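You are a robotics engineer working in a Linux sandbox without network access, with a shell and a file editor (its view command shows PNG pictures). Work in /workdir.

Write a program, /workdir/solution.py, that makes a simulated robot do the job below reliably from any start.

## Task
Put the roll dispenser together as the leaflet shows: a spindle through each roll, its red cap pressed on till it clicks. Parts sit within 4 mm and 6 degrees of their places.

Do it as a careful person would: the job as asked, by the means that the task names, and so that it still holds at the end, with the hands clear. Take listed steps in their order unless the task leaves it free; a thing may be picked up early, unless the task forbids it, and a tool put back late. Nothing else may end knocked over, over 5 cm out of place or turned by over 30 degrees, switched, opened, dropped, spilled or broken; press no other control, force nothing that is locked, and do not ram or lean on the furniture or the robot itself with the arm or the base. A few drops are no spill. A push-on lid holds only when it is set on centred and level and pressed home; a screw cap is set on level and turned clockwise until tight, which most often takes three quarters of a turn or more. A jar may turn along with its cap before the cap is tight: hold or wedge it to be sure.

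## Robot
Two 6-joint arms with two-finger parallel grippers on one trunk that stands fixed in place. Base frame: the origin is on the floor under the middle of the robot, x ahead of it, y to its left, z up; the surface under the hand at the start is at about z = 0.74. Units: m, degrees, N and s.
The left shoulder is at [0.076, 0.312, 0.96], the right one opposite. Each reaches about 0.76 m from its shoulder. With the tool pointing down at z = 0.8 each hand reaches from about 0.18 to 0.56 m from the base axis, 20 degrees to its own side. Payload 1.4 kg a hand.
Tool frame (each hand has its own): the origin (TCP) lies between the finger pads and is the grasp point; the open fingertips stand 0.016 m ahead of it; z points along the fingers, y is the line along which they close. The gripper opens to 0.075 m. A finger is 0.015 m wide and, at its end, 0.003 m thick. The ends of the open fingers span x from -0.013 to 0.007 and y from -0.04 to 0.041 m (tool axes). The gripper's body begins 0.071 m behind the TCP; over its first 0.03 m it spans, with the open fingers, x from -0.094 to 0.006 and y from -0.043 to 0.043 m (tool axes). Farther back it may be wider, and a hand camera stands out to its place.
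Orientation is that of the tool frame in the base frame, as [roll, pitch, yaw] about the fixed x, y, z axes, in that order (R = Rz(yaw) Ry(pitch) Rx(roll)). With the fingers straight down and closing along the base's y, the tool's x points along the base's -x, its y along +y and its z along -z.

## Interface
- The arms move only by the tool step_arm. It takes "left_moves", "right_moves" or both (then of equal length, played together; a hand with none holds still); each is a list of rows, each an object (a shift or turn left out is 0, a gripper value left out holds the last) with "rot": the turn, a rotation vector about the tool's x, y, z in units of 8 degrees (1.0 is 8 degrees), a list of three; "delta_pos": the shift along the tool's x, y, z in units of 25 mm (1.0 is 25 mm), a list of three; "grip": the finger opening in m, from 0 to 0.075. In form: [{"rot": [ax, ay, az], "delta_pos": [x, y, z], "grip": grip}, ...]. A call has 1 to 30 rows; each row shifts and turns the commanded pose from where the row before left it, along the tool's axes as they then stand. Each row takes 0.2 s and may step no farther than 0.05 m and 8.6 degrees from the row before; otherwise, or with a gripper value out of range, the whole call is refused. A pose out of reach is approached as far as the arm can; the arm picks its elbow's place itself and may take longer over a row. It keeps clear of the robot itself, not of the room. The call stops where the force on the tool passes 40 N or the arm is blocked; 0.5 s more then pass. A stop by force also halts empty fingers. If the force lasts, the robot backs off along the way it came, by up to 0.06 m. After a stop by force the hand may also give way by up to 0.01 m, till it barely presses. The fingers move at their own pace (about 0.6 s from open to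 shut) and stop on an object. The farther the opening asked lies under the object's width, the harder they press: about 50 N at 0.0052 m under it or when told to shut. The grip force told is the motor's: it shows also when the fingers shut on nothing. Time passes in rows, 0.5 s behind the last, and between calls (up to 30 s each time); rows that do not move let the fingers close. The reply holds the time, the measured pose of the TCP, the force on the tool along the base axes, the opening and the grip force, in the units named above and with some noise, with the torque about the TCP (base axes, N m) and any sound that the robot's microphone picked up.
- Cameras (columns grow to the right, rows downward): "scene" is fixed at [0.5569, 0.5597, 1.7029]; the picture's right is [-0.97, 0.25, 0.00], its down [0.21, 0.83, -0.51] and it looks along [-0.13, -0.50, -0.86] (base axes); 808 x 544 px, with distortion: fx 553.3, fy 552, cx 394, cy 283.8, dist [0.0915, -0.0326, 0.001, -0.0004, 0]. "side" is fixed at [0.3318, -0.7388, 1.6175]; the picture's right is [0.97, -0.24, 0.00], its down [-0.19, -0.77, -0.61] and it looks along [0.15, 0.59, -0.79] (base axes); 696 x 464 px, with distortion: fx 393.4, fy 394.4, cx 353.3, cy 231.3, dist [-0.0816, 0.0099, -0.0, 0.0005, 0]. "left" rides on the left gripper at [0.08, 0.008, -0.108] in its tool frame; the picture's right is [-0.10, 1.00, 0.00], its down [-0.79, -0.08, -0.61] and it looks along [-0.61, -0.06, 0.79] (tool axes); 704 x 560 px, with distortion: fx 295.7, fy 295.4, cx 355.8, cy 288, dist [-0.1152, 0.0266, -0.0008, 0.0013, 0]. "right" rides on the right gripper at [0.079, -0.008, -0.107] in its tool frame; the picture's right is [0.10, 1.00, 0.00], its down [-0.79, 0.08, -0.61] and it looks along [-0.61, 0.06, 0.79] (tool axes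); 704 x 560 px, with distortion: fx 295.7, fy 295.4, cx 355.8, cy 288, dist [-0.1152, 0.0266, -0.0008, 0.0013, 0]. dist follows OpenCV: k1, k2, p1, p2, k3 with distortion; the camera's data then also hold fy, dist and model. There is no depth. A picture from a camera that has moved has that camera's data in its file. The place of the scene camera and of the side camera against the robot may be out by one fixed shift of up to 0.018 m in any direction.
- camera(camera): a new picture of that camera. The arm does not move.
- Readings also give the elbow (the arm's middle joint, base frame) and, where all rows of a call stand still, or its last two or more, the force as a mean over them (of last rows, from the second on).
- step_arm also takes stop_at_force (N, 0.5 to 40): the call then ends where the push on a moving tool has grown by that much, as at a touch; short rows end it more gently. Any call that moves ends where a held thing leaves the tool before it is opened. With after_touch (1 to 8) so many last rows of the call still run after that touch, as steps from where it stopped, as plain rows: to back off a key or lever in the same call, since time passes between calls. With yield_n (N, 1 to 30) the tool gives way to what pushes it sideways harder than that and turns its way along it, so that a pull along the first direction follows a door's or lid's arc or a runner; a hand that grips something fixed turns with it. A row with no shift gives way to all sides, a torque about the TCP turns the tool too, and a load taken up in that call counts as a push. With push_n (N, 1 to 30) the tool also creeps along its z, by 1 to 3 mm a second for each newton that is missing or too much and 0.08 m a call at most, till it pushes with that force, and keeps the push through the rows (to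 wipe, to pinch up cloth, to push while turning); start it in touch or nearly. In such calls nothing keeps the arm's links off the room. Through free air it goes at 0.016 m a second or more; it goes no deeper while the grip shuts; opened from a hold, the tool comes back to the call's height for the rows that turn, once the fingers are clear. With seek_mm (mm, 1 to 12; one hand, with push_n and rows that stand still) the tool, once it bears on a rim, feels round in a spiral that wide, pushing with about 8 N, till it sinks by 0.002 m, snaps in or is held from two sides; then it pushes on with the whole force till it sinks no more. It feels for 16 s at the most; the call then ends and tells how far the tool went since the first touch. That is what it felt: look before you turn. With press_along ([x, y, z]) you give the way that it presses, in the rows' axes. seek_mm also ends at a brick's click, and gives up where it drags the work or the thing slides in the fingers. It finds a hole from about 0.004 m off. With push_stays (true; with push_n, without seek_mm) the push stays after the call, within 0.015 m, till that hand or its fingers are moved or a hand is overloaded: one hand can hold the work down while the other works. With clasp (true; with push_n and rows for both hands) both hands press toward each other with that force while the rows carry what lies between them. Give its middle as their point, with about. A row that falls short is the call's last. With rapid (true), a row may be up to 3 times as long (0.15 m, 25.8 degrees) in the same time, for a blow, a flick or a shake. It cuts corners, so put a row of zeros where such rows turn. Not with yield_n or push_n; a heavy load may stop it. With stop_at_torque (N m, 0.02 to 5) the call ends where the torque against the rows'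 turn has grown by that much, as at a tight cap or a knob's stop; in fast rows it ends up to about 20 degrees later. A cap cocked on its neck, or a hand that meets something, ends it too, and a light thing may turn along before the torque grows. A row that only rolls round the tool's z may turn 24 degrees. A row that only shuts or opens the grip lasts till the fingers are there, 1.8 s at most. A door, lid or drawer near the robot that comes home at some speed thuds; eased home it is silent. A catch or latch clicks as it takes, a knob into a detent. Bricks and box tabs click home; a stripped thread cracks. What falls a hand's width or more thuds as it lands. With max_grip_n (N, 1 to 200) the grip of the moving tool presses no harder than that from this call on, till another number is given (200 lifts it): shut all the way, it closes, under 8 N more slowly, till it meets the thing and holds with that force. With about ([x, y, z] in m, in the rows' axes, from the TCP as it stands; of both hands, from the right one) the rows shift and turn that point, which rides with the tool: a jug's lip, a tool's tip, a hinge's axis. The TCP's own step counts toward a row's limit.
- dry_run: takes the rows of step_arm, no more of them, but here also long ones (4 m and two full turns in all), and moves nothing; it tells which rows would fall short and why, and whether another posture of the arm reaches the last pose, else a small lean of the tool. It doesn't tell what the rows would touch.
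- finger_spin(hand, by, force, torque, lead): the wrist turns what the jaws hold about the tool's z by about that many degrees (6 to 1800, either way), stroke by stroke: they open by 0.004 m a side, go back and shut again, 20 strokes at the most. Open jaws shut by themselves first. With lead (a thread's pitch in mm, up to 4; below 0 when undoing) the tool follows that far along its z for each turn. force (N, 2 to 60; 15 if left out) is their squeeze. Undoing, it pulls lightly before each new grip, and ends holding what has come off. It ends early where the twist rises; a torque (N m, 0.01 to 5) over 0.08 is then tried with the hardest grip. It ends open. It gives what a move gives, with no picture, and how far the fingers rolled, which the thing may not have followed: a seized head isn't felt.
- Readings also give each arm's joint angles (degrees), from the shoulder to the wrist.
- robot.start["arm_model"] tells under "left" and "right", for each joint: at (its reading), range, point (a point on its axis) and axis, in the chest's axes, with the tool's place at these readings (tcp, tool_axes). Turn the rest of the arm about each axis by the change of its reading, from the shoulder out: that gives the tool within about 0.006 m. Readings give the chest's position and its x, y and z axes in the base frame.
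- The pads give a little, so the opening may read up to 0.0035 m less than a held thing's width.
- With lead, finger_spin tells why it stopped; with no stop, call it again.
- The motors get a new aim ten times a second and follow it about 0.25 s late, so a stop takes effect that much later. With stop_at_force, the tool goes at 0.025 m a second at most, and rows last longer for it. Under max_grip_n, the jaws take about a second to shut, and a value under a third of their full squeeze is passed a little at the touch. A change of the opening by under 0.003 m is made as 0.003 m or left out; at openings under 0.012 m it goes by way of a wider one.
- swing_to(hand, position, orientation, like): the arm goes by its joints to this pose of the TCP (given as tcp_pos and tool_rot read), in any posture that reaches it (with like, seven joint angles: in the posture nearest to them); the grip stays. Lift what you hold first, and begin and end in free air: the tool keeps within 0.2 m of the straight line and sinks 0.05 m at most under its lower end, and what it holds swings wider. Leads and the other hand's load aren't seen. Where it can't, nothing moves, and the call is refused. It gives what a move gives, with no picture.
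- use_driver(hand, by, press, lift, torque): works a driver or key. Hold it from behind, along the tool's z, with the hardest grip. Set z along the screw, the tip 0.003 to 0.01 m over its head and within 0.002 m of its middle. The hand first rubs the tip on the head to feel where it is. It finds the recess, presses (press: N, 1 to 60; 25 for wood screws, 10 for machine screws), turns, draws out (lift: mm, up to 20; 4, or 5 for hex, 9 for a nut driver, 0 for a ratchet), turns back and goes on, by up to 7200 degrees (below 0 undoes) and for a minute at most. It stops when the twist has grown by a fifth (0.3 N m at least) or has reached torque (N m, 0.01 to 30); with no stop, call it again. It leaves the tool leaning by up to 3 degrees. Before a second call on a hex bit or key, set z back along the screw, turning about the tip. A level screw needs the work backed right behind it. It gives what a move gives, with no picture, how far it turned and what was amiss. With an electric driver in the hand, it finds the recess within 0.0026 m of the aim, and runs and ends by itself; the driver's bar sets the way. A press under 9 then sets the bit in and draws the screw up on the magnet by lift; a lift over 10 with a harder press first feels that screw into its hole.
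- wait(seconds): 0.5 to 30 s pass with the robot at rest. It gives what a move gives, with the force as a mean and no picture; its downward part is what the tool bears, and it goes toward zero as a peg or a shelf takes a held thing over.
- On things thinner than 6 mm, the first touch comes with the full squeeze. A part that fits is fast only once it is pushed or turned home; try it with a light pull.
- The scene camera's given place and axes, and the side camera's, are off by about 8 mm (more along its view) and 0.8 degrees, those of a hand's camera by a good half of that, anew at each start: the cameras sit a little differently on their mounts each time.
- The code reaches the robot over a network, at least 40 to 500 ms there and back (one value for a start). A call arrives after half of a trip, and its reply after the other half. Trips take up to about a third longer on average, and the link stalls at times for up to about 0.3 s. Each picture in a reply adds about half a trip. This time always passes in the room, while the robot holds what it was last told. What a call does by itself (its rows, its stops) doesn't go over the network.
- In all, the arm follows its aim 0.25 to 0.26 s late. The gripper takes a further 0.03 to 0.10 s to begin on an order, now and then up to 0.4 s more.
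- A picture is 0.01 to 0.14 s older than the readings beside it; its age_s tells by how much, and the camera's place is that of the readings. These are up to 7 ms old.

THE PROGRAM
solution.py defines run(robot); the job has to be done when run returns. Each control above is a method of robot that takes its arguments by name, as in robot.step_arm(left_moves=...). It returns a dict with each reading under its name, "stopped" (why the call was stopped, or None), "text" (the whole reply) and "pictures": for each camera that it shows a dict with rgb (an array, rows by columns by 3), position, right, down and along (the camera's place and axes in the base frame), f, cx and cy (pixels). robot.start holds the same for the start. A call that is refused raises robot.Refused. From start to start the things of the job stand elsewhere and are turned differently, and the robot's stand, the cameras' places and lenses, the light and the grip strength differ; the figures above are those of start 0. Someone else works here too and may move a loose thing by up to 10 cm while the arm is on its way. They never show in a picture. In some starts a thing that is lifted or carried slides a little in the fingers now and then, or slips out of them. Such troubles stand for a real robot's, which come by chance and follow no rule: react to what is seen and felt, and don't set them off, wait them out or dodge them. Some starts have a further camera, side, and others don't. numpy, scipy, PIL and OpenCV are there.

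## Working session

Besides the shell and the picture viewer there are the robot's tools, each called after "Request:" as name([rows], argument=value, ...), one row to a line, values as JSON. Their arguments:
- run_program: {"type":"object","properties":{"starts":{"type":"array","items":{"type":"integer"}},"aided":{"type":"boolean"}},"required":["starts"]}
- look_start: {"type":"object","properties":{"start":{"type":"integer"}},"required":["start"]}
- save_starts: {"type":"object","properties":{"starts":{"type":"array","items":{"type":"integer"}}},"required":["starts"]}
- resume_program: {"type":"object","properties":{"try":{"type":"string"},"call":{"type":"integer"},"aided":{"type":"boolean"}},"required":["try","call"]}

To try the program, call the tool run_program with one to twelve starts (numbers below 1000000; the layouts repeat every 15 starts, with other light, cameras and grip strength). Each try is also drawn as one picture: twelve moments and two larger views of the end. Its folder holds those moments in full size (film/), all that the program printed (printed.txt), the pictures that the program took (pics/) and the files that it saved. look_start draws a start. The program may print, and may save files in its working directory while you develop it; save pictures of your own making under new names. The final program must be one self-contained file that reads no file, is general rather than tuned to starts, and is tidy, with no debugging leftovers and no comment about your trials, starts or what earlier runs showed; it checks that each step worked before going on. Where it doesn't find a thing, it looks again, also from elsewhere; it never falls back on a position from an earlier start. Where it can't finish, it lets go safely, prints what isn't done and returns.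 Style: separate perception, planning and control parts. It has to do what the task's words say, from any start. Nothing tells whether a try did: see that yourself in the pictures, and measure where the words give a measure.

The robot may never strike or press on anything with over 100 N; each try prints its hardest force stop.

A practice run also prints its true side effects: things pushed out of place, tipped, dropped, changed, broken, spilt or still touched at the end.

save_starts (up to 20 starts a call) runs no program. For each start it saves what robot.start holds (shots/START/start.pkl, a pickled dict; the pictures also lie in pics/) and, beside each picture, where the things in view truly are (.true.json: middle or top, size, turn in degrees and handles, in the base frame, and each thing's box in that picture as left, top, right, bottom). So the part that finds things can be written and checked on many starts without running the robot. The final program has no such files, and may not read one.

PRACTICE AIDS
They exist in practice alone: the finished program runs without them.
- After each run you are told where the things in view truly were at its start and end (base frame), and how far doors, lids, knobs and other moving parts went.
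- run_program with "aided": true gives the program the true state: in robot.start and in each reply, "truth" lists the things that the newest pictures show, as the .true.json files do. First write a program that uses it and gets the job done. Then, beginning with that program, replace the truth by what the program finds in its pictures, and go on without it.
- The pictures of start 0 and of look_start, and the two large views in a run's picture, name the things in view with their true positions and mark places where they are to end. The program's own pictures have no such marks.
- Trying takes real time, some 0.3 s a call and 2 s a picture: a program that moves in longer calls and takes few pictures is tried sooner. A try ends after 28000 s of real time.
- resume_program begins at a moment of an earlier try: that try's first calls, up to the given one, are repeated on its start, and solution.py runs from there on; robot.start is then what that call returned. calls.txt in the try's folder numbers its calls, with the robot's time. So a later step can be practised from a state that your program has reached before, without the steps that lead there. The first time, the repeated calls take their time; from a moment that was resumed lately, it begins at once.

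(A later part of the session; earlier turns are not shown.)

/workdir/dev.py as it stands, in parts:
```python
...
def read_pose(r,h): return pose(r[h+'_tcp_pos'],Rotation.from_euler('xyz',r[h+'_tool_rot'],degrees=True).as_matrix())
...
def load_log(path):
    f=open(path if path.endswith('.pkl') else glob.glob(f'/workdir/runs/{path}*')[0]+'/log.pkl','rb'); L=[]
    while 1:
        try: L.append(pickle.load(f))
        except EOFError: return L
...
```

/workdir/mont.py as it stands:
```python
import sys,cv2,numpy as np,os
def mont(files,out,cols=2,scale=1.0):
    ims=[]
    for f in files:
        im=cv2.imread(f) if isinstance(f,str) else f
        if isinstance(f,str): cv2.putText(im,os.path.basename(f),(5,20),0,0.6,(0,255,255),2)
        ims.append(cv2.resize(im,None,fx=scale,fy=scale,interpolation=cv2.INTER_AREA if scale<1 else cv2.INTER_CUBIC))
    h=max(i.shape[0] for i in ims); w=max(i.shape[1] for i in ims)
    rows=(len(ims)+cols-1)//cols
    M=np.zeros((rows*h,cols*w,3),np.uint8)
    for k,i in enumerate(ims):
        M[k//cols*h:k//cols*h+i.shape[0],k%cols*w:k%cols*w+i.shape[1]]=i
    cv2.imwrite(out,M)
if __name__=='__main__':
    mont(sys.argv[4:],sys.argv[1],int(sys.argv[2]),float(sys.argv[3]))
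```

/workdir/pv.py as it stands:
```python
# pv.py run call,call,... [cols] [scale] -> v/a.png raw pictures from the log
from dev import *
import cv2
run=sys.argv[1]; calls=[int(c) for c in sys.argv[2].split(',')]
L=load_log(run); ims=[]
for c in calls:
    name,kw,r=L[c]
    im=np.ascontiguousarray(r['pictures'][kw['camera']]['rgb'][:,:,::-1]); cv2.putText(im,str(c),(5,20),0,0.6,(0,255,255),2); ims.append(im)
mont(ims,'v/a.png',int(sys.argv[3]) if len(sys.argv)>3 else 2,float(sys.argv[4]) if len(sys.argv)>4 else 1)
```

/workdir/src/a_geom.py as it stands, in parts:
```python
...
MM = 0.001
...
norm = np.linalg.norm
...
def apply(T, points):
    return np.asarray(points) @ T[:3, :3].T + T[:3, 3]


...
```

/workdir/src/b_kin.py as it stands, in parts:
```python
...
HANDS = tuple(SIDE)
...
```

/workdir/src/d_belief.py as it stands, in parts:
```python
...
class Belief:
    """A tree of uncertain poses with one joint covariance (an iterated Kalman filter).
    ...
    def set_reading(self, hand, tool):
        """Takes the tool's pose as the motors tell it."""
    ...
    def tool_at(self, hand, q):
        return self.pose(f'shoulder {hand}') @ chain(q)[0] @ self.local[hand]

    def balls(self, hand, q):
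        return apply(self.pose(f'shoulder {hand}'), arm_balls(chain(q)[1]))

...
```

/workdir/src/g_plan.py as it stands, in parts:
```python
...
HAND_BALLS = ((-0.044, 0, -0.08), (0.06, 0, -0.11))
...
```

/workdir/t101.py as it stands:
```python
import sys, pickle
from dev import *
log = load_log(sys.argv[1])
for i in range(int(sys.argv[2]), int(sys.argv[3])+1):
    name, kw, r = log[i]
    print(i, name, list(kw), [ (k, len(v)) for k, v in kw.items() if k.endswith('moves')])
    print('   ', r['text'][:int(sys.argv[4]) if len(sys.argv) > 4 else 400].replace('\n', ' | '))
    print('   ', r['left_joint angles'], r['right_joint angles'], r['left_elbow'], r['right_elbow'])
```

```bash
cd /workdir; cat src/g_plan.py; cat src/b_kin.py
```

```text
# ======================================================================================
# Planning: clearance and ways through the air
# ======================================================================================
FAR = 0.03
HAND_BALLS = ((-0.044, 0, -0.08), (0.06, 0, -0.11))


@functools.lru_cache(maxsize=None)
def hand_skin():
    """Points on the shut hand, the way that each goes as it opens, and the margin that each keeps."""
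    shape = gripper_shape(20)
    fine, coarse = shape.skin(5 * MM), shape.skin(16 * MM)
    points = np.vstack([fine[fine[:, 2] > -0.025], coarse[coarse[:, 2] <= -0.025]])
    points = np.vstack([points[shape.distance(points) > -1 * MM], WRIST_IN_TOOL])
    way = np.outer(np.sign(points[:, 1]) * (points[:, 2] > -0.06), EY / 2)
    return points - 0.02 * way, way, np.r_[0.007 * ramp(-points[:-1, 2], 0.0, 0.07), 0.055]


@functools.lru_cache(maxsize=None)
def thing_skin(shape):
    return shape.skin(0.016 if min(shape.high - shape.low) > 0.05 else 0.01)


class Space:
    """The table, the known things and the other arm at each of the given postures, as obstacles for one hand."""

    def __init__(self, belief, hand, skip=(), postures=()):
        self.belief, self.hand, other = belief, hand, OTHER[hand]
        solids = [(belief.shapes[name], belief.pose(name), 0.015 if name == 'leaflet' else 0.0)
                  for name in belief.known() if name not in skip and belief.parent[name] != hand]
        solids.append((mount_shape(), np.eye(4), 0.0))
        solids += [(belief.gripper(other), belief.tool_at(other, q), 0.008) for q in postures]
        self.arm = np.reshape([belief.balls(other, q) for q in postures], (-1, 3))
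        self.hands = np.reshape([apply(belief.tool_at(other, q), HAND_BALLS) for q in postures], (-1, 3))
        self.solids = [(shape, inverse(T), margin) for shape, T, margin in solids]
        boxes = np.array([apply(T, lattice(*zip(s.low - margin, s.high + margin))) for s, T, margin in solids])
        self.lows, self.highs = boxes.min(1), boxes.max(1)

    def gaps(self, poses, points, margins=0.0, table=1.0, far=FAR):
        """For each pose, how far its points stay from everything (far at most); table scales the height."""
        poses = np.reshape(poses, (-1, 4, 4))
        world = poses[:, :3, :3] @ points.T + poses[:, :3, 3:]
        margins = np.broadcast_to(margins, len(points))
        gaps = np.minimum((world[:, 2] - TABLE - margins).min(1) * table, far)
        low, high = world - margins - far, world + margins + far
        overlap = (low.min((0, 2)) < self.highs) & (high.max((0, 2)) > self.lows)
        for k in np.flatnonzero(overlap.all(1)):
            shape, back, margin = self.solids[k]
            near = ((low < self.highs[k, :, None]) & (high > self.lows[k, :, None])).all(1) & (gaps[:, None] > 0)
            which, point = np.nonzero(near)
            if len(which):
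                distances = shape.distance(apply(back, world[which, :, point]))
                np.minimum.at(gaps, which, distances - margins[point] - margin)
        for centre in self.arm:
            if norm(np.clip(centre, low.min((0, 2)), high.max((0, 2))) - centre) < ARM_RADIUS:
                gaps = np.minimum(gaps, (norm(world - centre[:, None], axis=1) - margins).min(1) - ARM_RADIUS - 0.01)
        return gaps

    def hand_gaps(self, tools, opening, table=1.0, far=FAR):
        points, way, margins = hand_skin()
        return self.gaps(tools, points + opening * way, margins, table, far)

    def moving_gaps(self, joints, opening):
        """The same at these joint angles, for the hand, what it holds, and its arm against the other one."""
        belief, load = self.belief, self.belief.load(self.hand)
        tools = np.array([belief.tool_at(self.hand, q) for q in joints])
        gaps = self.hand_gaps(tools, opening)
        if load:
            gaps = np.minimum(gaps, self.gaps(tools @ belief.local[load], thing_skin(belief.shapes[load])))
        arms = np.array([belief.balls(self.hand, q) for q in joints])
        apart = norm(arms[:, :, None] - np.vstack([self.arm, self.hands]), axis=3).min((1, 2), initial=1.0)
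        return np.minimum(gaps, apart - 2 * ARM_RADIUS - 0.01)


def joint_line(a, b, step=4 * DEG):
    return np.linspace(a, b, int(np.abs((b - a) * (1.3, 1.3, 1, 1, 1, 0.7)).max() / step) + 2)[1:]


def plan_way(belief, hand, goal, opening):
    """Joint angles to go through toward the goal, over the things; None if there is no clear way."""
    space, start = Space(belief, hand, postures=[belief.joints(OTHER[hand])]), belief.joints(hand)

    def raised(q, angle):
        q = q + np.array([0, -1.2, 0.2, 1, 0, 0]) * angle * DEG
        q[3] = min(q[3], JOINT_HIGH[3] - 3 * DEG + belief.local[f'joints {hand}'][3])
        return q
    ends, best = space.moving_gaps([start, goal], opening), (-np.inf, None)
    if ends[1] < min(ends[0], 0):
        return None
    for up, down in sorted(itertools.product((0, 3, 6, 10, 16, 26), repeat=2), key=sum):
        corners = [start] + [raised(q, angle) for q, angle in ((start, up), (goal, down)) if angle] + [goal]
        way = np.vstack([joint_line(a, b) for a, b in zip(corners, corners[1:])])
        steps = np.arange(len(way))
        needed = np.minimum(np.minimum(ends[0] + 2 * MM * steps, ends[1] + 2 * MM * steps[::-1]) - 3 * MM, 0.025)
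        found = space.moving_gaps(way, opening)
        if (found >= needed).all():
            return corners[1:]
        if (found >= np.minimum(needed, 0.008)).all() and (found - needed).min() > best[0]:
            best = (found - needed).min(), corners[1:]
    return best[1]


def plan_view(belief, hands, targets, rays, distances, postures=()):
    """A hand and a pose of its tool from which its camera sees the targets, the first along one of the rays."""
    rolls = np.array([turn(EZ * roll * DEG) for roll in range(0, 360, 20)])
    aims = np.array([facing(unit((u, v, 1))).T for u, v in ((0, -0.5), (0, -0.25), (0.5, -0.45), (-0.5, -0.45))])
    turns = np.array([facing(ray) for ray in rays])[:, None, None] @ rolls[:, None] @ aims
    turns = turns.reshape(len(rays), -1, 3, 3)
    cameras = np.tile(np.eye(4), (len(distances), *turns.shape[:2], 1, 1))
    cameras[..., :3, :3] = turns
    cameras[..., :3, 3] = targets[0] - np.multiply.outer(distances, rays)[:, :, None]
    cameras = cameras.reshape(-1, 4, 4)
    points = (targets - cameras[:, None, :3, 3]) @ cameras[:, :3, :3]
    u, v = np.abs(points[..., 0] / points[..., 2]), points[..., 1] / points[..., 2]
    hidden = (points[..., 2] < 0.05) | (u > 1.05) | (v < -0.9) | (v > np.maximum(u - 0.5, -0.2))
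    entries = []
    for hand in hands:
        tools = cameras @ inverse(belief.local[f'camera {hand}'])
        q, room = belief.joints_for(hand, tools)
        costs = 6 * hidden.mean(1) + 2 * ramp(room, 12 * DEG, 2 * DEG) + 0.5 * norm(q - belief.joints(hand), axis=1)
        space = Space(belief, hand, postures=postures)
        for k in [k for k in np.argsort(costs) if room[k] > 2 * DEG][:600]:
            if space.moving_gaps([q[k]], OPEN)[0] > 0.025:
                entries.append((costs[k], hand, tools[k]))
                break
    return min(entries, key=lambda entry: entry[0])[1:] if entries else None


def facing(ray):
    """A rotation that turns z into the ray."""
    side = unit(np.cross(ray, EX if abs(ray[0]) < 0.8 else EY))
    return np.c_[side, np.cross(ray, side), ray]


def downward(azimuths, tilts):
    """Rays that slant down by these tilts from the vertical, toward these azimuths."""
    return np.array([turn(EZ * azimuth) @ turn(EY * -tilt * DEG) @ -EZ for azimuth in azimuths for tilt in tilts])


# ======================================================================================
# Planning: grasps
# ======================================================================================
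def grasp_pose(along, pitch, flip, depth):
    """The tool in the frame of a long thing that it takes from above; the pitch leans it toward +x."""
    R = turn(EY * pitch) @ turn(EZ * np.pi * flip) @ TOOL_DOWN
    return pose(EX * along - R[:, 2] * depth, R)


def backed(tool, distance):
    """The tool drawn back along its fingers."""
    return tool @ pose(EZ * -distance)


HOVER = 0.065
# One end of a transfer: its choices, each a row of poses of the thing (the first is where the fingers
# close or open), what each choice costs, the fingers' opening, and what may be touched.
Station = namedtuple('Station', 'places costs opening skip')
Grasps = namedtuple('Grasps', 'poses costs')
Choice = namedtuple('Choice', 'cost hand grasp picks')


def tools_at(station, grasps):
    """Tool poses by grasp, choice and step; the last two steps lead away along the fingers."""
    tools = station.places @ np.reshape(grasps, (-1, 1, 1, 4, 4))
    return np.concatenate([tools, backed(tools[:, :, :1], 0.03), backed(tools[:, :, :1], HOVER)], 2)


def reach_costs(belief, hand, tools, leeway):
    """What speaks against each row of poses: joints near their limits, and above all a stretched arm."""
    q, room = belief.joints_for(hand, tools)
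    room, bend = room.min(-1) + leeway * 2.5 * DEG, q[..., 2].min(-1) - ELBOW_KINK
    costs = 2 * ramp(room, 10 * DEG, 2 * DEG) ** 2 + 3 * ramp(bend, 38 * DEG, 14 * DEG) ** 2
    return np.where(room > 2 * DEG, costs, np.inf)


def cheapest(space, station, tools, costs, limit, leeway):
    """The cost and number of the station's best choice, with its clearance counted in."""
    best, order = (np.inf, None), np.argsort(costs)
    for batch in np.split(order, range(6, len(order), 6)):
        batch = batch[costs[batch] < min(limit, best[0] - 0.5)]
        if not len(batch):
            break
        gaps = space.hand_gaps(tools[batch, 0], station.opening, 2.5, 0.008) + leeway * 2 * MM
        for k, gap in sorted(zip(batch, gaps), key=lambda entry: costs[entry[0]] + narrowness(entry[1])):
            if costs[k] + narrowness(gap) < min(limit, best[0]):
                gap = min(gap, space.hand_gaps(tools[k, 1:], station.opening, 2.5, 0.008).min() + leeway * 2 * MM)
                best = min(best, (costs[k] + narrowness(gap), k), key=lambda entry: entry[0])
    return best


def narrowness(gap):
    return 3 * ramp(gap, 6.5 * MM, 1.5 * MM) ** 2 if gap > 1.5 * MM else np.inf


def choose_grasp(belief, hands, grasps, stations, leeway=False, enough=8):
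    """The hand, the grasp and the choice at each station that cost the least together, or None.

    With leeway, the margins that a first plan keeps may be used up.
    """
    entries, best = [], Choice(np.inf, None, None, None)
    tools = [tools_at(station, grasps.poses) for station in stations]
    for hand in hands:
        costs = [station.costs + reach_costs(belief, hand, T, leeway) for station, T in zip(stations, tools)]
        spaces = [Space(belief, hand, station.skip) for station in stations]
        bounds = grasps.costs + sum(c.min(1) for c in costs)
        entries += [(bounds[g], g, hand, costs, spaces) for g in np.flatnonzero(np.isfinite(bounds))]
    for total, g, hand, costs, spaces in sorted(entries, key=lambda entry: entry[0])[:80]:
        enough -= best.hand is not None
        if total >= best.cost - 0.1 or enough < 0:
            break
        picks = []
        for station, T, c, space in zip(stations, tools, costs, spaces):
            if total < best.cost:
                total -= c[g].min()
                cost, k = cheapest(space, station, T[g], c[g], best.cost - total, leeway)
                total, picks = total + cost, picks + [k]
        if total < best.cost:
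            best = Choice(total, hand, grasps.poses[g], picks)
    return best if best.hand else None


def any_grasp(belief, hands, grasps, stations):
    """The same, with leeway where there is no grasp without it."""
    return choose_grasp(belief, hands, grasps, stations) or choose_grasp(belief, hands, grasps, stations, leeway=True)


def one_grasp(grasp):
    return Grasps(grasp[None], np.zeros(1))


def keep_grasp(belief, hand, grasp, stations):
    return choose_grasp(belief, [hand], one_grasp(grasp), stations, leeway=True)


def grasps_of(alongs, pitches, depth, along_unit=30):
    """All grasps at these places (mm) and pitches (degrees); those in the middle and upright cost least."""
    table = lattice(alongs, pitches, (0, 1))
    poses = np.array([grasp_pose(along * MM, pitch * DEG, flip, depth) for along, pitch, flip in table])
    return Grasps(poses, (table[:, 0] / along_unit) ** 2 + (table[:, 1] / 30) ** 2)


def usual_grasps(grasps):
    """The cheapest grasp of each orientation."""
    poses = grasps.poses[np.argsort(grasps.costs)]
    return poses[np.sort(np.unique(poses[:, :3, :3].round(3) + 0.0, axis=0, return_index=True)[1])]


def round_station(rows, costs, opening, skip, most_lean, lifts=(0,)):
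    """Any of these rows of poses, with the hand leaning sideways by up to so many degrees, if need be a little high."""
    table = lattice(range(len(rows)), np.linspace(-1, 1, 2 * (most_lean // 6) + 1) * most_lean, lifts)
    places = [shifted(np.array(rows[int(k)]) @ spun(EX * lean * DEG), EZ * lift * MM) for k, lean, lift in table]
    extra = 2 * (table[:, 1] / max(most_lean, 1)) ** 2 + (table[:, 2] / 4) ** 2
    return Station(np.array(places), np.array(costs)[table[:, 0].astype(int)] + extra, opening, skip)


def upright_grasp(local):
    """The tool as seen from the round thing in it, rolled about the thing's axis till it stands above."""
    grasp = inverse(local)
    return spun(EX * -np.arctan2(grasp[1, 2], -grasp[2, 2])) @ grasp
# ======================================================================================
# Kinematics
# ======================================================================================
SIDE = {'left': 1.0, 'right': -1.0}
HANDS = tuple(SIDE)
OTHER = {'left': 'right', 'right': 'left'}
SHOULDER_OFFSET, UPPER_ARM, FOREARM, WRIST_DROP = 0.02, 0.264, (0.245, 0.06), 0.074
ELBOW_KINK = np.arctan2(FOREARM[1], FOREARM[0])
WRIST_IN_TOOL = np.array([-0.044, 0.0, -0.1663])
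TOOL_DOWN = np.diag([-1.0, 1.0, -1.0])
JOINT_LOW = np.array([-110, -60, 2, -88, -88, -118]) * DEG
JOINT_HIGH = np.array([110, 118, 175, 88, 88, 118]) * DEG
JOINT_STIFFNESS = np.array([200.0, 200.0, 200.0, 11.0, 11.0, 11.0])
ARM_RADIUS, OPEN = 0.045, 0.075


def shoulder(hand):
    return np.array([0.06, 0.3 * SIDE[hand], 0.96])


def chain(q):
    """The tool's pose, and a point on and the direction of each joint's axis, seen from the shoulder."""
    R = turn(EZ * q[0])
    pitch_axis = R[:, 1]
    points = [np.zeros(3), R[:, 0] * SHOULDER_OFFSET]
    R = R @ turn(EY * q[1])
    points.append(points[-1] + R[:, 2] * UPPER_ARM)
    R = R @ turn(EY * (q[2] - np.pi / 2))
    points.append(points[-1] + R[:, 0] * FOREARM[0] + R[:, 2] * FOREARM[1])
    R = R @ turn(EY * (q[3] - np.pi / 2))
    wrist, yaw_axis = points[-1] - R[:, 2] * WRIST_DROP, R[:, 0]
    R = R @ turn(EX * q[4])
    roll_axis = R[:, 2]
    R = R @ turn(EZ * q[5]) @ TOOL_DOWN
    axes = [EZ, pitch_axis, pitch_axis, pitch_axis, yaw_axis, roll_axis]
    return pose(wrist - R @ WRIST_IN_TOOL, R), np.array(points + [wrist, wrist]), np.array(axes)


def solve_joints(T):
    """Joint angles for one pose or a stack of poses seen from the shoulder (elbow straight if too far)."""
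    R = T[..., :3, :3]
    w = T[..., :3, 3] + R @ WRIST_IN_TOOL
    q1 = np.arctan2(w[..., 1], w[..., 0])
    out = np.stack([np.cos(q1), np.sin(q1), 0 * q1], -1)
    up = -R[..., :, 2]
    q5 = np.arcsin(np.clip(-(up * np.cross(EZ, out)).sum(-1), -1, 1))
    lean = np.arctan2((up * out).sum(-1), up[..., 2])
    yaw_axis = out * np.cos(lean)[..., None] - EZ * np.sin(lean)[..., None]
    q6 = np.arctan2((-R[..., :, 0] * np.cross(up, yaw_axis)).sum(-1), (-R[..., :, 0] * yaw_axis).sum(-1))
    r = np.hypot(w[..., 0], w[..., 1]) - SHOULDER_OFFSET + WRIST_DROP * np.sin(lean)
    z = w[..., 2] + WRIST_DROP * np.cos(lean)
    fore = np.hypot(*FOREARM)
    bend = np.arccos(np.clip((r * r + z * z - UPPER_ARM ** 2 - fore ** 2) / (2 * UPPER_ARM * fore), -1, 1))
    q2 = np.arctan2(r, z) - np.arctan2(fore * np.sin(bend), UPPER_ARM + fore * np.cos(bend))
    q3 = bend + ELBOW_KINK
    return np.stack([q1, q2, q3, lean + np.pi - q2 - q3, q5, q6], -1)


def joint_room(q):
    """How far the joints stay from their limits and the elbow from being straight."""
    return np.minimum(np.minimum(q - JOINT_LOW, JOINT_HIGH - q).min(-1), (q[..., 2] - ELBOW_KINK - 14 * DEG) / 2)


def mount_gap(tools):
    """Roughly how far the hand stays, at each of the poses, from the platform and the arms' feet."""
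    corners = np.array([(104, 0, -116), (0, 45, -85), (0, -45, -85), (-94, 45, -85), (-94, -45, -85), (-44, 0, -166)])
    x, y, z = np.moveaxis(tools[..., :3, :3] @ corners.T * MM + tools[..., :3, 3:], -2, 0)
    gaps = np.maximum(np.minimum(np.maximum(x - 0.17, z - 0.86), x - 0.11), np.abs(y) - 0.44)
    return (gaps - (0, 0, 0, 0, 0, 0.04)).min(-1)


def arm_balls(points):
    """Centres of balls that cover an arm down to its wrist."""
    return np.vstack([np.linspace(a, b, count) for a, b, count in zip(points[1:], points[2:], (6, 6, 3))])


def tool_turn(azimuth=0.0, lean=0.0, spin=0.0):
    """Fingers down, spun about their axis, then leant outward along the given azimuth."""
    return turn(EZ * azimuth) @ turn(EY * -lean) @ turn(EZ * spin) @ TOOL_DOWN
```

```bash
cd /workdir; python3 t101.py 040_start183 186 194 700
```

```text
186 step_arm ['right_moves'] [('right_moves', 5)]
    time: 300.6 | left_tcp_pos: [0.3269, 0.0345, 0.9276] | left_tool_rot: [-178.5, -10.9, 58.4] | left_wrist_force: [-0.2, -0.6, -0.5] | left_ft_torque: [-0.03, -0.01, 0.0] | left_width: 0.0748 | left_finger_force: 0.2 | left_joint angles: [55.1, 32.3, 0.0, 77.6, 75.9, 99.4, -65.9] | left_elbow: [0.1521, 0.1679, 1.183] | right_tcp_pos: [0.4527, -0.0139, 0.8492] | right_tool_rot: [177.2, -26.8, 97.0] | right_wrist_force: [2.6, 0.4, -0.7] | right_ft_torque: [-0.04, -0.01, -0.05] | right_width: 0.0416 | right_finger_force: 0.1 | right_joint angles: [23.3, 40.9, 0.0, 88.5, 39.6, 65.3, 109.4] | right_elbow: [0.237, -0.224, 1.1601] | right joints allow a turn about the tool's z of: [0.0, -130.0] | chest position: [-0.0, -0.0, 0.9599] | ch
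    [55.1, 32.3, 0.0, 77.6, 75.9, 99.4, -65.9] [23.3, 40.9, 0.0, 88.5, 39.6, 65.3, 109.4] [0.1521, 0.1679, 1.183] [0.237, -0.224, 1.1601]
187 camera ['camera'] []
    takenTraceback (most recent call last):
  File "/workdir/t101.py", line 8, in <module>
    print('   ', r['left_joint angles'], r['right_joint angles'], r['left_elbow'], r['right_elbow'])
                 ~^^^^^^^^^^^^^^^^^^^^^
KeyError: 'left_joint angles'
```

```bash
cd /workdir; cat > t101.py <<'E'
import sys, pickle
from dev import *
log = load_log(sys.argv[1])
for i in range(int(sys.argv[2]), int(sys.argv[3])+1):
    name, kw, r = log[i]
    if name == 'camera': continue
    print(i, name, [ (k, len(v)) for k, v in kw.items() if k.endswith('moves')])
    print('   ', [l[:300] for l in r['text'].split('\n') if not l.startswith(('time', 'left_', 'right_', 'chest'))])
    print('   ', r['left_joint angles'], r['right_joint angles'], r['left_tcp_pos'], r['right_tcp_pos'])
E
python3 t101.py 040_start183 186 194; python3 pv.py 040_start183 196,197 2 1.0
```

```text
186 step_arm [('right_moves', 5)]
    ["right joints allow a turn about the tool's z of: [0.0, -130.0]"]
    [55.1, 32.3, 0.0, 77.6, 75.9, 99.4, -65.9] [23.3, 40.9, 0.0, 88.5, 39.6, 65.3, 109.4] [0.3269, 0.0345, 0.9276] [0.4527, -0.0139, 0.8492]
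188 step_arm [('right_moves', 19)]
    ['right hand out of reach, approached as far as the arm can: row 5 (row 5: the arm would meet the other arm; short by 0.035 m and 6.0 degrees)', "right joints allow a turn about the tool's z of: [30.0, 0.0]"]
    [55.1, 32.3, 0.0, 77.6, 75.9, 99.4, -65.9] [14.5, 23.9, 0.0, 93.9, 52.5, 68.8, 85.7] [0.3269, 0.0344, 0.9277] [0.4262, -0.1008, 0.9296]
189 step_arm [('left_moves', 16)]
    ['left hand out of reach, approached as far as the arm can: row 1 (row 1: the arm would meet the other arm; short by 0.034 m and 8.0 degrees)', "left joints allow a turn about the tool's z of: [50.0, 0.0]"]
    [55.1, 32.3, 0.0, 77.6, 75.9, 99.4, -65.9] [14.6, 23.9, 0.0, 93.9, 52.5, 68.8, 85.7] [0.3269, 0.0345, 0.9277] [0.4261, -0.1005, 0.9294]
190 step_arm [('left_moves', 1)]
    ["left joints allow a turn about the tool's z of: [50.0, 0.0]"]
    [55.1, 32.3, 0.0, 77.6, 75.9, 99.4, -65.9] [14.6, 23.9, 0.0, 93.9, 52.5, 68.8, 85.7] [0.3269, 0.0345, 0.9277] [0.4261, -0.1005, 0.9294]
191 step_arm [('right_moves', 1)]
    ["right joints allow a turn about the tool's z of: [30.0, 0.0]"]
    [55.1, 32.3, 0.0, 77.6, 75.9, 99.4, -65.9] [14.6, 23.9, 0.0, 93.9, 52.5, 68.8, 85.7] [0.3269, 0.0345, 0.9278] [0.4261, -0.1005, 0.9294]
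192 step_arm [('left_moves', 16)]
    ['left hand out of reach, approached as far as the arm can: row 1 (row 1: the arm would meet the other arm; short by 0.031 m and 8.0 degrees)', "left joints allow a turn about the tool's z of: [50.0, 0.0]"]
    [55.1, 32.3, 0.0, 77.6, 75.9, 99.4, -65.9] [14.6, 23.9, 0.0, 93.9, 52.5, 68.8, 85.7] [0.3269, 0.0345, 0.9278] [0.426, -0.1005, 0.9294]
193 step_arm [('right_moves', 13)]
    ['right hand out of reach, approached as far as the arm can: row 1 (row 1: the arm would meet the other arm; short by 0.027 m and 6.0 degrees)', "right joints allow a turn about the tool's z of: [30.0, 0.0]"]
    [55.1, 32.3, 0.0, 77.6, 75.9, 99.4, -65.9] [14.6, 23.9, 0.0, 93.9, 52.5, 68.8, 85.7] [0.3269, 0.0345, 0.9278] [0.426, -0.1005, 0.9294]
194 step_arm [('right_moves', 13)]
    ['right hand out of reach, approached as far as the arm can: row 1 (row 1: the arm would meet the other arm; short by 0.028 m and 6.0 degrees)', "right joints allow a turn about the tool's z of: [30.0, 0.0]"]
    [55.1, 32.3, 0.0, 77.6, 75.9, 99.4, -65.9] [14.6, 23.9, 0.0, 93.9, 52.5, 68.8, 85.7] [0.3269, 0.0345, 0.9278] [0.426, -0.1005, 0.9294]
```

View /workdir/v/a.png

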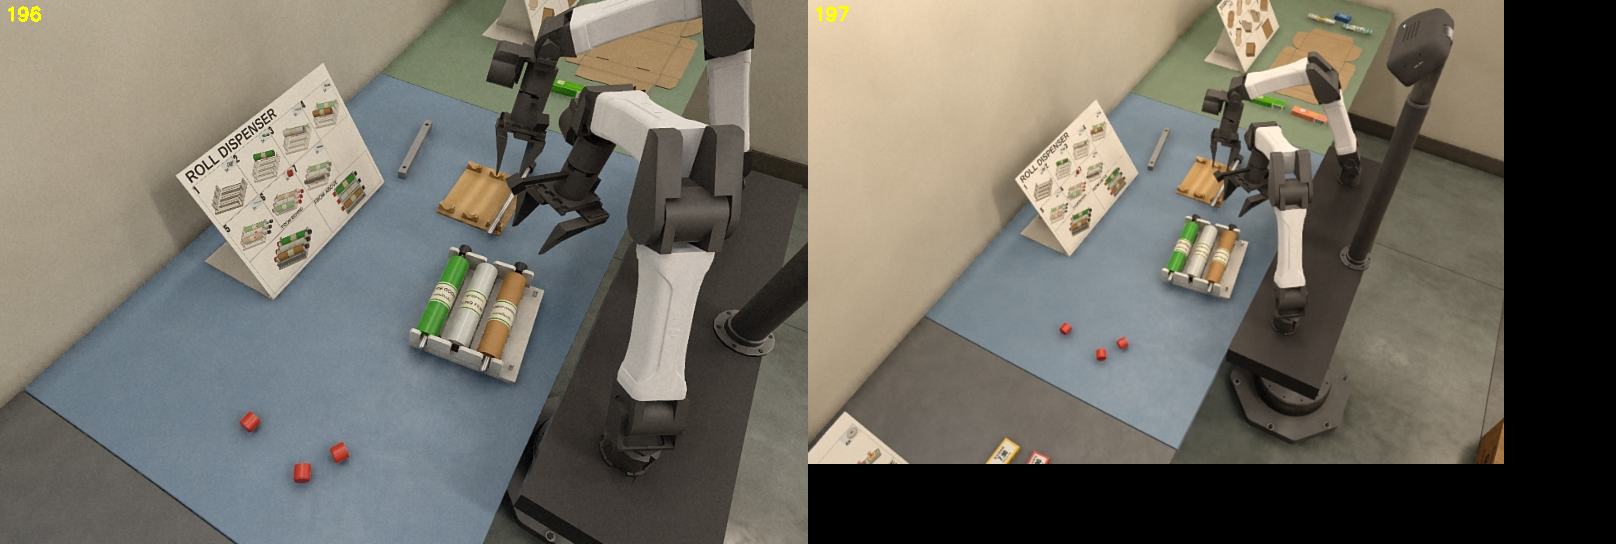

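```bash
cd /workdir; cat dev.py | head -60; grep -l "meet the other arm" runs/0[34]*/calls.txt | head; head -c 600 runs/040_start183/calls.txt; grep -c "kept short" runs/03[5-9]*/trace.txt runs/040*/trace.txt | grep -v ':0'; sed -n 1,233p src/d_belief.py | grep -n "def \|^class"
```

```text
import pickle,json,glob,time,sys,os
for f in sorted(glob.glob('/workdir/src/[a-w]_*.py')): exec(compile(open(f).read(),f,'exec'))
from mont import mont
np.set_printoptions(precision=2,suppress=True,linewidth=190)
def truth(start):
    T={}
    for f in glob.glob(f'/workdir/shots/{start}/pics/*.true.json'):
        for t in json.load(open(f))['things']:
            if 'centre' in t: T[(t['name'],tuple(t['centre']))]=t
    return [T[k] for k in sorted(T)]
def start_of(s): return pickle.load(open(f'/workdir/shots/{s}/start.pkl','rb'))
TW=np.array([MM]*3+[DEG]*3)
KIND={'dispenser frame':['frame'],'spindle rest':['rest'],'food bag refill':['green roll'],'cling film refill':['white roll'],'baking paper refill':['brown roll'],'guide bar':['bar'],'spindle':list(SPINDLES),'end cap':list(CAPS)}
def read_pose(r,h): return pose(r[h+'_tcp_pos'],Rotation.from_euler('xyz',r[h+'_tool_rot'],degrees=True).as_matrix())
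def compare(B,TR):
    out=[]
    for n in THINGS:
        if not B.knows(n): out.append(n+':-'); continue
        T=B.pose(n); c=[t for t in TR if n in KIND.get(t['name'],[])]
        if not c: out.append('%s:(%.3f %.3f %.0f)'%(n,T[0,3],T[1,3],heading(T)/DEG)); continue
        t=min(c,key=lambda t:norm(t['centre'][:2]-T[:2,3])); yaw=t['yaw']-(90 if n in SPINDLES+CAPS else 0)
        out.append('%s:%d/%d'%(n.replace('spindle ','s').replace(' roll','').replace('ap ',''),norm(t['centre'][:2]-T[:2,3])/MM,wrap(heading(T)/DEG-yaw,180 if n in ROLLS+('bar','rest') else 360)))
    return ' '.join(out)
def drawn(B,E,name,p,z=1,things=None,gain=1):
    v=View(p,E.table_tone.get(name)); cam='camera '+name; E.cover_robot(v,cam); im=np.clip(p['rgb'][:,:,::-1]*float(gain),0,255).astype(np.uint8); e=cv2.morphologyEx(v.open,cv2.MORPH_GRADIENT,np.ones((2,2),np.uint8))>0; im[e]=(0,200,200)
    im=cv2.resize(im,None,fx=z,fy=z,interpolation=cv2.INTER_CUBIC)
    for n in things or B.known():
        F=E.fitter(n,v,cam); T=B.relative(n,cam)[0]; ed=F.visible(T); u=v.project(apply(T,ed.point))
        for a,b in zip(u[v.shows(u)],ed.outward.any(1)[v.shows(u)]): cv2.circle(im,tuple(((a+.5)*z*16-8).astype(int).tolist()),10,(255,0,255) if b else (0,0,255),-1,shift=4)
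    return im
def fresh(st,verbose=False):
    B=Belief(); E=Eyes(B)
    if verbose: chatty(E,verbose)
    for h in HANDS: B.set_reading(h,read_pose(st,h)); B.opening[h]=st[h+'_width']
    return B,E
def load_log(path):
    f=open(path if path.endswith('.pkl') else glob.glob(f'/workdir/runs/{path}*')[0]+'/log.pkl','rb'); L=[]
    while 1:
        try: L.append(pickle.load(f))
        except EOFError: return L
def load_state(path):
    B=Belief(); E=Eyes(B); b,e=pickle.load(open(path,'rb'))[:2]; B.__dict__.update(b); E.__dict__.update(e); return B,E

def chatty(E,who=True):
    fitter=E.fitter
    def wrapped(t,view,cam,shape=None):
        F=fitter(t,view,cam,shape); fit=F.fit
        def f(*a):
            s=fit(*a)
            if who is True or t in who: print('   ',t,cam[7:],'sd%.1f'%(np.sqrt(np.trace(a[1][:3,:3]))/MM),None if s is None else '%d m%.2f c%.2f e%.0f sh%.2f'%s[3:8], '' if s is None else 'surp %.1f'%E.belief.surprise(t,cam,s), '' if s is None else (E.belief.pose(cam)@s.pose)[:3,3]/MM, '' if s is None else round(heading(E.belief.pose(cam)@s.pose)/DEG))
            return s
        F.fit=f; return F
    E.fitter=wrapped
1 10.1 s step_arm
2 11.2 s step_arm
3 11.4 s camera
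4 12.9 s camera
5 15.2 s step_arm
6 15.4 s camera
7 19.2 s wait
8 19.3 s camera
9 22.7 s step_arm
10 22.9 s camera
11 26.8 s wait
12 27.0 s camera
13 29.6 s step_arm
14 29.8 s camera
15 33.7 s step_arm
16 35.9 s step_arm
17 36.1 s camera
18 40.0 s step_arm
19 40.2 s camera
20 41.9 s camera
21 49.5 s step_arm
22 49.7 s camera
23 52.4 s step_arm
24 53.7 s step_arm
25 55.0 s step_arm
26 56.7 s step_arm
27 61.4 s step_arm
28 62.3 s step_arm
29 63.4 s step_arm
30 64.4 s step_arm
31 65.5 s step_arm
32 67.3 s step_arm
33 67.5 s camera
34 70.1 s stepruns/040_start183/trace.txt:14
13:def make_shapes():
19:def stance(name):
26:def lying(shift, yaw):
31:def tumbled(T):
37:def grip_play(local, shift, angle):
43:class Belief:
50:    def __init__(self):
64:    def put(self, name, parent, local, cov):
71:    def snapshot(self):
74:    def restore(self, snapshot):
77:    def loosen(self, name, cov):
80:    def forget(self, name):
87:    def forget_doubles(self):
94:    def let_fall(self, name):
100:    def play(self, name, wide):
111:    def grasped(self, name, hand):
120:    def laid_down(self, name):
124:    def seated(self, names, cradle):
133:    def is_in_a_wall(self, name):
137:    def load(self, hand):
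141:    def knows(self, name):
144:    def known(self):
147:    def children(self, name):
150:    def set_reading(self, hand, tool):
163:    def joints(self, hand):
166:    def step(self, name):
173:    def pose(self, name):
176:    def locate(self, name):
187:    def relative(self, name, base):
192:    def expected(self, name, base):
196:    def surprise(self, name, camera, sighting):
202:    def learn(self, name, camera, sighting):
217:    def joints_for(self, hand, tools):
224:    def tool_at(self, hand, q):
227:    def balls(self, hand, q):
230:    def gripper(self, hand):
```

```bash
cd /workdir; cat src/d_belief.py; cat > t102.py <<'E'
# arms' distance (by the model) at all logged replies; marks those that met the other arm
import sys
from dev import *
rows=[]
for d in sys.argv[1:]:
    try: L=load_log(d+'/log.pkl')
    except Exception as e: continue
    B=Belief()
    for i,(name,kw,r) in enumerate(L):
        if name=='camera': continue
        for h in HANDS: B.set_reading(h,read_pose(r,h))
        q={h:B.read_joints[h] for h in HANDS}
        arm={h:B.balls(h,q[h]) for h in HANDS}; hb={h:apply(B.tool_at(h,q[h]),HAND_BALLS) for h in HANDS}
        f=lambda a,b: norm(a[:,None]-b,axis=2).min()
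        met='meet the other arm' in r['text']
        rows.append((d[5:],i,met,f(arm['left'],arm['right']),min(f(arm['left'],hb['right']),f(arm['right'],hb['left'])),f(hb['left'],hb['right'])))
pickle.dump(rows,open('v/met.pkl','wb'))
for r in rows:
    if r[2]: print(r[0],r[1],np.round(np.array(r[3:])/MM))
A=np.array([r[3:] for r in rows if not r[2]]); print(np.sort(A,0)[:20]/MM)
E
python3 t102.py runs/03[5-9]* runs/040* | tail -60
```

```text
# ======================================================================================
# Perception: the estimate of where everything is
# ======================================================================================
ROLLS = ('green roll', 'white roll', 'brown roll')
SPINDLES = ('spindle 1', 'spindle 2', 'spindle 3')
CAPS = ('cap 1', 'cap 2', 'cap 3')
PARTS = (*ROLLS, 'bar', *SPINDLES, *CAPS)
THINGS = ('leaflet', 'frame', 'rest', *PARTS)
FIXED_CAMERAS = ('scene', 'side')
ARM_SLACK = spread(0.9, 0.13)


def make_shapes():
    return {'frame': frame_shape(), 'rest': rest_shape(), 'bar': bar_shape(), 'leaflet': leaflet_shape(),
            **dict(zip(ROLLS, map(roll_shape, (GREEN, PALE, BROWN)))),
            **dict.fromkeys(SPINDLES, spindle_shape()), **dict.fromkeys(CAPS, cap_shape())}


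def stance(name):
    """How a thing lies on the table, as its pose over the origin."""
    if name in SPINDLES:
        return pose((0, 0, TABLE + 0.010), turn(EY * -1.8 * DEG))
    return pose((0, 0, TABLE + (0.022 if name in ROLLS else 0.0137 if name in CAPS else 0.011 if name == 'bar' else 0)))


def lying(shift, yaw):
    """Covariance of a thing on the table whose place (mm) and turn (degrees) are uncertain."""
    return spread((shift, shift, 0.4), (0.15, 0.15, yaw))


def tumbled(T):
    """Covariance of a long thing that may lie aslant on other things."""
    axes = np.kron(np.diag((1, 0)), np.eye(3)) + np.kron(np.diag((0, 1)), levelled(T)[:3, :3])
    return axes @ spread((12, 12, 14), (20, 10, 6)) @ axes.T


def grip_play(local, shift, angle):
    """Covariance of a held thing that may have slid and turned about the grasp point."""
    carry = twist_carry(local[:3, 3])
    return carry @ spread(shift, angle) @ carry.T


class Belief:
    """A tree of uncertain poses with one joint covariance (an iterated Kalman filter).

    Each arm has a shoulder, offsets of its joints' readings, some slack at the tool, which is
    forgotten as the arm moves, and a camera. A thing hangs on the table, a hand or another thing.
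    """

    def __init__(self):
        names = [f'{part} {hand}' for hand in HANDS for part in ('shoulder', 'joints', 'camera')]
        names += [*HANDS, *THINGS, *(f'camera {name}' for name in FIXED_CAMERAS)]
        self.slot = {name: slice(6 * k, 6 * k + 6) for k, name in enumerate(names)}
        self.cov = np.zeros((6 * len(names),) * 2)
        self.parent, self.local, self.read_joints, self.lost_at = {}, {}, {}, {}
        self.table_top, self.mouth_votes, self.fallen = None, dict.fromkeys(CAPS, 0.0), {}
        self.opening = dict.fromkeys(HANDS, OPEN)
        self.shapes = make_shapes()
        for hand in HANDS:
            self.put(f'shoulder {hand}', None, pose(shoulder(hand)), spread(3, 0.4))
            self.put(f'joints {hand}', f'shoulder {hand}', np.zeros(6), np.eye(6) * (2.2 * DEG) ** 2)
            self.put(hand, f'joints {hand}', np.eye(4), ARM_SLACK)

    def put(self, name, parent, local, cov):
        """Sets a pose anew, with its covariance in the parent's axes."""
        slot = self.slot[name]
        self.parent[name], self.local[name] = parent, local
        self.cov[slot], self.cov[:, slot] = 0, 0
        self.cov[slot, slot] = cov

    def snapshot(self):
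        return dict(self.parent), dict(self.local), self.cov.copy()

    def restore(self, snapshot):
        self.parent, self.local, self.cov = (part.copy() for part in snapshot)

    def loosen(self, name, cov):
        self.cov[self.slot[name], self.slot[name]] += cov

    def forget(self, name):
        """What hangs on a forgotten thing is known again once that is found."""
        if self.knows(name):
            self.lost_at[name] = self.pose(name)[:3, 3]
        self.parent.pop(name, None)
        self.mouth_votes[name] = 0.0

    def forget_doubles(self):
        """Two caps that seem to lie at one place are one and the same."""
        places = {name: self.local[name][:3, 3] for name in CAPS if name in self.children(None)}
        for first, second in itertools.combinations(places, 2):
            if norm(places[first] - places[second]) < 0.012:
                self.forget(second)

    def let_fall(self, name):
        """Notes where a part fell; till it is grasped again, it may lie anyhow."""
        self.forget(name)
        if name in PARTS and name in self.lost_at:
            self.fallen[name] = self.lost_at[name]

    def play(self, name, wide):
        """How far a thing may have crept since it was last seen or, if wide, have been nudged."""
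        if self.parent[name] is None:
            return lying(12 if name == 'frame' else 8, 5) if wide else spread((0.2, 0.2, 0.05), (0.02, 0.02, 0.08))
        if self.parent[name] in HANDS:
            shift, angle = ((7, 0.5, 5), (1.5, 7, 1)) if wide else ((0.4, 0.1, 0.4), (0.1, 0.4, 0.1))
            return grip_play(self.local[name], shift, angle)
        if wide:
            return spread((5, 0.5, 0.5), 0.3) if name in (*ROLLS, 'bar') else spread((10, 2, 2), 1.0)
        return spread((0.5, 0.1, 0.1), 0.05)

    def grasped(self, name, hand):
        """The closing jaws centre a thing between them and square it to their faces."""
        T = self.relative(name, hand)[0]
        self.fallen.pop(name, None)
        if name != 'frame':
            along, across = unit(T[:3, 0] * (1, 0, 1)), EY if T[1, 1] > 0 else -EY
            T = pose(T[:3, 3] * (1, 0, 1), np.c_[along, across, np.cross(along, across)])
        self.put(name, hand, T, grip_play(T, (1.5, 0.5, 1.5), (0.7, 1.0, 0.5)))

    def laid_down(self, name):
        T = self.pose(name)
        self.put(name, None, flat_pose(*T[:2, 3], 0, heading(T)) @ stance(name), lying(3, 2))

    def seated(self, names, cradle):
        """The one of these things that sits on a cradle's axis, or None."""
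        for name in names:
            if self.parent.get(name) == 'frame':
                off_axis = norm(self.local[name][1:3, 3] - (CRADLES[cradle], AXIS_HEIGHT))
                if off_axis < (0.006 if name in ROLLS else 0.025):
                    return name
        return None

    def is_in_a_wall(self, name):
        """A roll has little play along its cradle: where it seems to have gone farther, the frame has moved."""
        return name in ROLLS and self.parent[name] == 'frame' and abs(self.local[name][0, 3]) > 6.5 * MM

    def load(self, hand):
        """The thing that the hand carries, or None."""
        return next(iter(self.children(hand)), None)

    def knows(self, name):
        return name is None or name in self.parent and self.knows(self.parent[name])

    def known(self):
        return [name for name in THINGS if self.knows(name)]

    def children(self, name):
        return [child for child in self.known() if self.parent[child] == name]

    def set_reading(self, hand, tool):
        """Takes the tool's pose as the motors tell it."""
        q = solve_joints(shifted(tool, -shoulder(hand)))
        way = norm((q - self.read_joints.get(hand, q)) * (1, 1, 1, 0.5, 0.5, 0.2))
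        self.read_joints[hand] = q
        if way > 0.1 * DEG:
            kept, slot = 0.9 * np.exp(-way / 0.25), self.slot[hand]
            self.local[hand] = nudged(np.eye(4), kept * twist_between(np.eye(4), self.local[hand]))
            self.cov[slot] *= kept
            self.cov[:, slot] *= kept
            self.loosen(hand, (1 - kept ** 2) * ARM_SLACK)
            self.loosen(f'joints {hand}', np.eye(6) * min(way, 0.5) * (0.04 * DEG) ** 2)

    def joints(self, hand):
        return self.read_joints[hand] + self.local[f'joints {hand}']

    def step(self, name):
        """A pose in its parent's frame, and the twist of it that each of its six states gives."""
        if not name.startswith('joints'):
            return self.local[name], np.eye(6)
        T, points, axes = chain(self.joints(name.split()[1]))
        return T, np.vstack([np.cross(axes, T[:3, 3] - points).T, axes.T])

    def pose(self, name):
        return np.eye(4) if name is None else self.pose(self.parent[name]) @ self.step(name)[0]

    def locate(self, name):
        """A pose in the base frame, and its twist as a linear function of the state."""
        if name is None:
            return np.eye(4), np.zeros((6, len(self.cov)))
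        outer, J = self.locate(self.parent[name])
        local, own = self.step(name)
        T = outer @ local
        J = twist_carry(T[:3, 3] - outer[:3, 3]) @ J
        J[:, self.slot[name]] += twist_turn(outer[:3, :3]) @ own
        return T, J

    def relative(self, name, base):
        """The same, seen from another pose of the tree."""
        (T, J), (B, K) = self.locate(name), self.locate(base)
        return inverse(B) @ T, twist_turn(B[:3, :3].T) @ (J - twist_carry(T[:3, 3] - B[:3, 3]) @ K)

    def expected(self, name, base):
        T, H = self.relative(name, base)
        return T, H @ self.cov @ H.T

    def surprise(self, name, camera, sighting):
        """Squared Mahalanobis distance of a sighting from what is expected."""
        T, cov = self.expected(name, camera)
        miss = sighting.weights @ twist_between(T, sighting.pose) + sighting.rest
        return miss @ np.linalg.solve(sighting.weights @ cov @ sighting.weights.T + np.eye(6), miss)

    def learn(self, name, camera, sighting):
        before, change = dict(self.local), np.zeros(len(self.cov))
        for _ in range(3):
            T, H = self.relative(name, camera)
            H = sighting.weights @ H
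            miss = sighting.weights @ twist_between(T, sighting.pose) + sighting.rest
            gain = np.linalg.solve(H @ self.cov @ H.T + np.eye(6), H @ self.cov).T
            change = gain @ (miss + H @ change)
            for key, value in before.items():
                step = change[self.slot[key]]
                self.local[key] = value + step if value.ndim == 1 else nudged(value, step)
        self.cov -= gain @ H @ self.cov
        self.cov = (self.cov + self.cov.T) / 2

    # ---- the arms as they truly stand ----
    def joints_for(self, hand, tools):
        """True joint angles that bring the tool to these poses, and the room that they leave."""
        tools = np.asarray(tools)
        q = solve_joints(inverse(self.pose(f'shoulder {hand}')) @ tools @ inverse(self.local[hand]))
        room = np.minimum(joint_room(q - self.local[f'joints {hand}']), (q[..., 2] - ELBOW_KINK - 10 * DEG) / 2)
        return q, np.minimum(room, (mount_gap(tools) - 5 * MM) * 0.4 * DEG / MM)

    def tool_at(self, hand, q):
        return self.pose(f'shoulder {hand}') @ chain(q)[0] @ self.local[hand]

    def balls(self, hand, q):
        return apply(self.pose(f'shoulder {hand}'), arm_balls(chain(q)[1]))

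    def gripper(self, hand):
        return gripper_shape(round(self.opening[hand] / MM))


039_start167 120 [181. 164. 187.]
040_start183 188 [196. 126. 136.]
040_start183 189 [196. 126. 136.]
040_start183 192 [196. 126. 136.]
040_start183 193 [196. 126. 136.]
040_start183 194 [196. 126. 136.]
040_start183 195 [196. 126. 136.]
040_start183 198 [196. 126. 135.]
040_start183 199 [196. 126. 135.]
040_start183 202 [196. 126. 135.]
040_start183 203 [196. 126. 135.]
040_start183 204 [196. 126. 135.]
040_start183 205 [196. 126. 135.]
040_start183 208 [196. 126. 135.]
040_start183 209 [196. 126. 135.]
040_start183 212 [196. 126. 135.]
040_start183 213 [196. 126. 135.]
040_start183 214 [196. 126. 135.]
040_start183 215 [196. 126. 135.]
040_start183 218 [195. 125. 134.]
040_start183 219 [195. 125. 134.]
040_start183 220 [195. 125. 134.]
[[136.75 125.77 123.23]
 [136.8  125.77 135.22]
 [145.81 125.77 135.31]
 [147.7  125.82 135.31]
 [148.43 126.02 135.31]
 [148.84 126.05 135.37]
 [150.28 143.35 135.58]
 [151.11 143.66 135.62]
 [153.8  144.66 137.48]
 [156.47 146.38 143.12]
 [156.58 148.43 143.41]
 [159.24 149.45 145.3 ]
 [160.06 149.67 146.4 ]
 [160.49 149.96 152.33]
 [163.27 150.19 152.6 ]
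 [163.88 152.02 153.31]
 [164.07 152.08 154.5 ]
 [166.15 152.72 156.45]
 [166.45 153.11 156.85]
 [167.16 153.54 159.58]]
```

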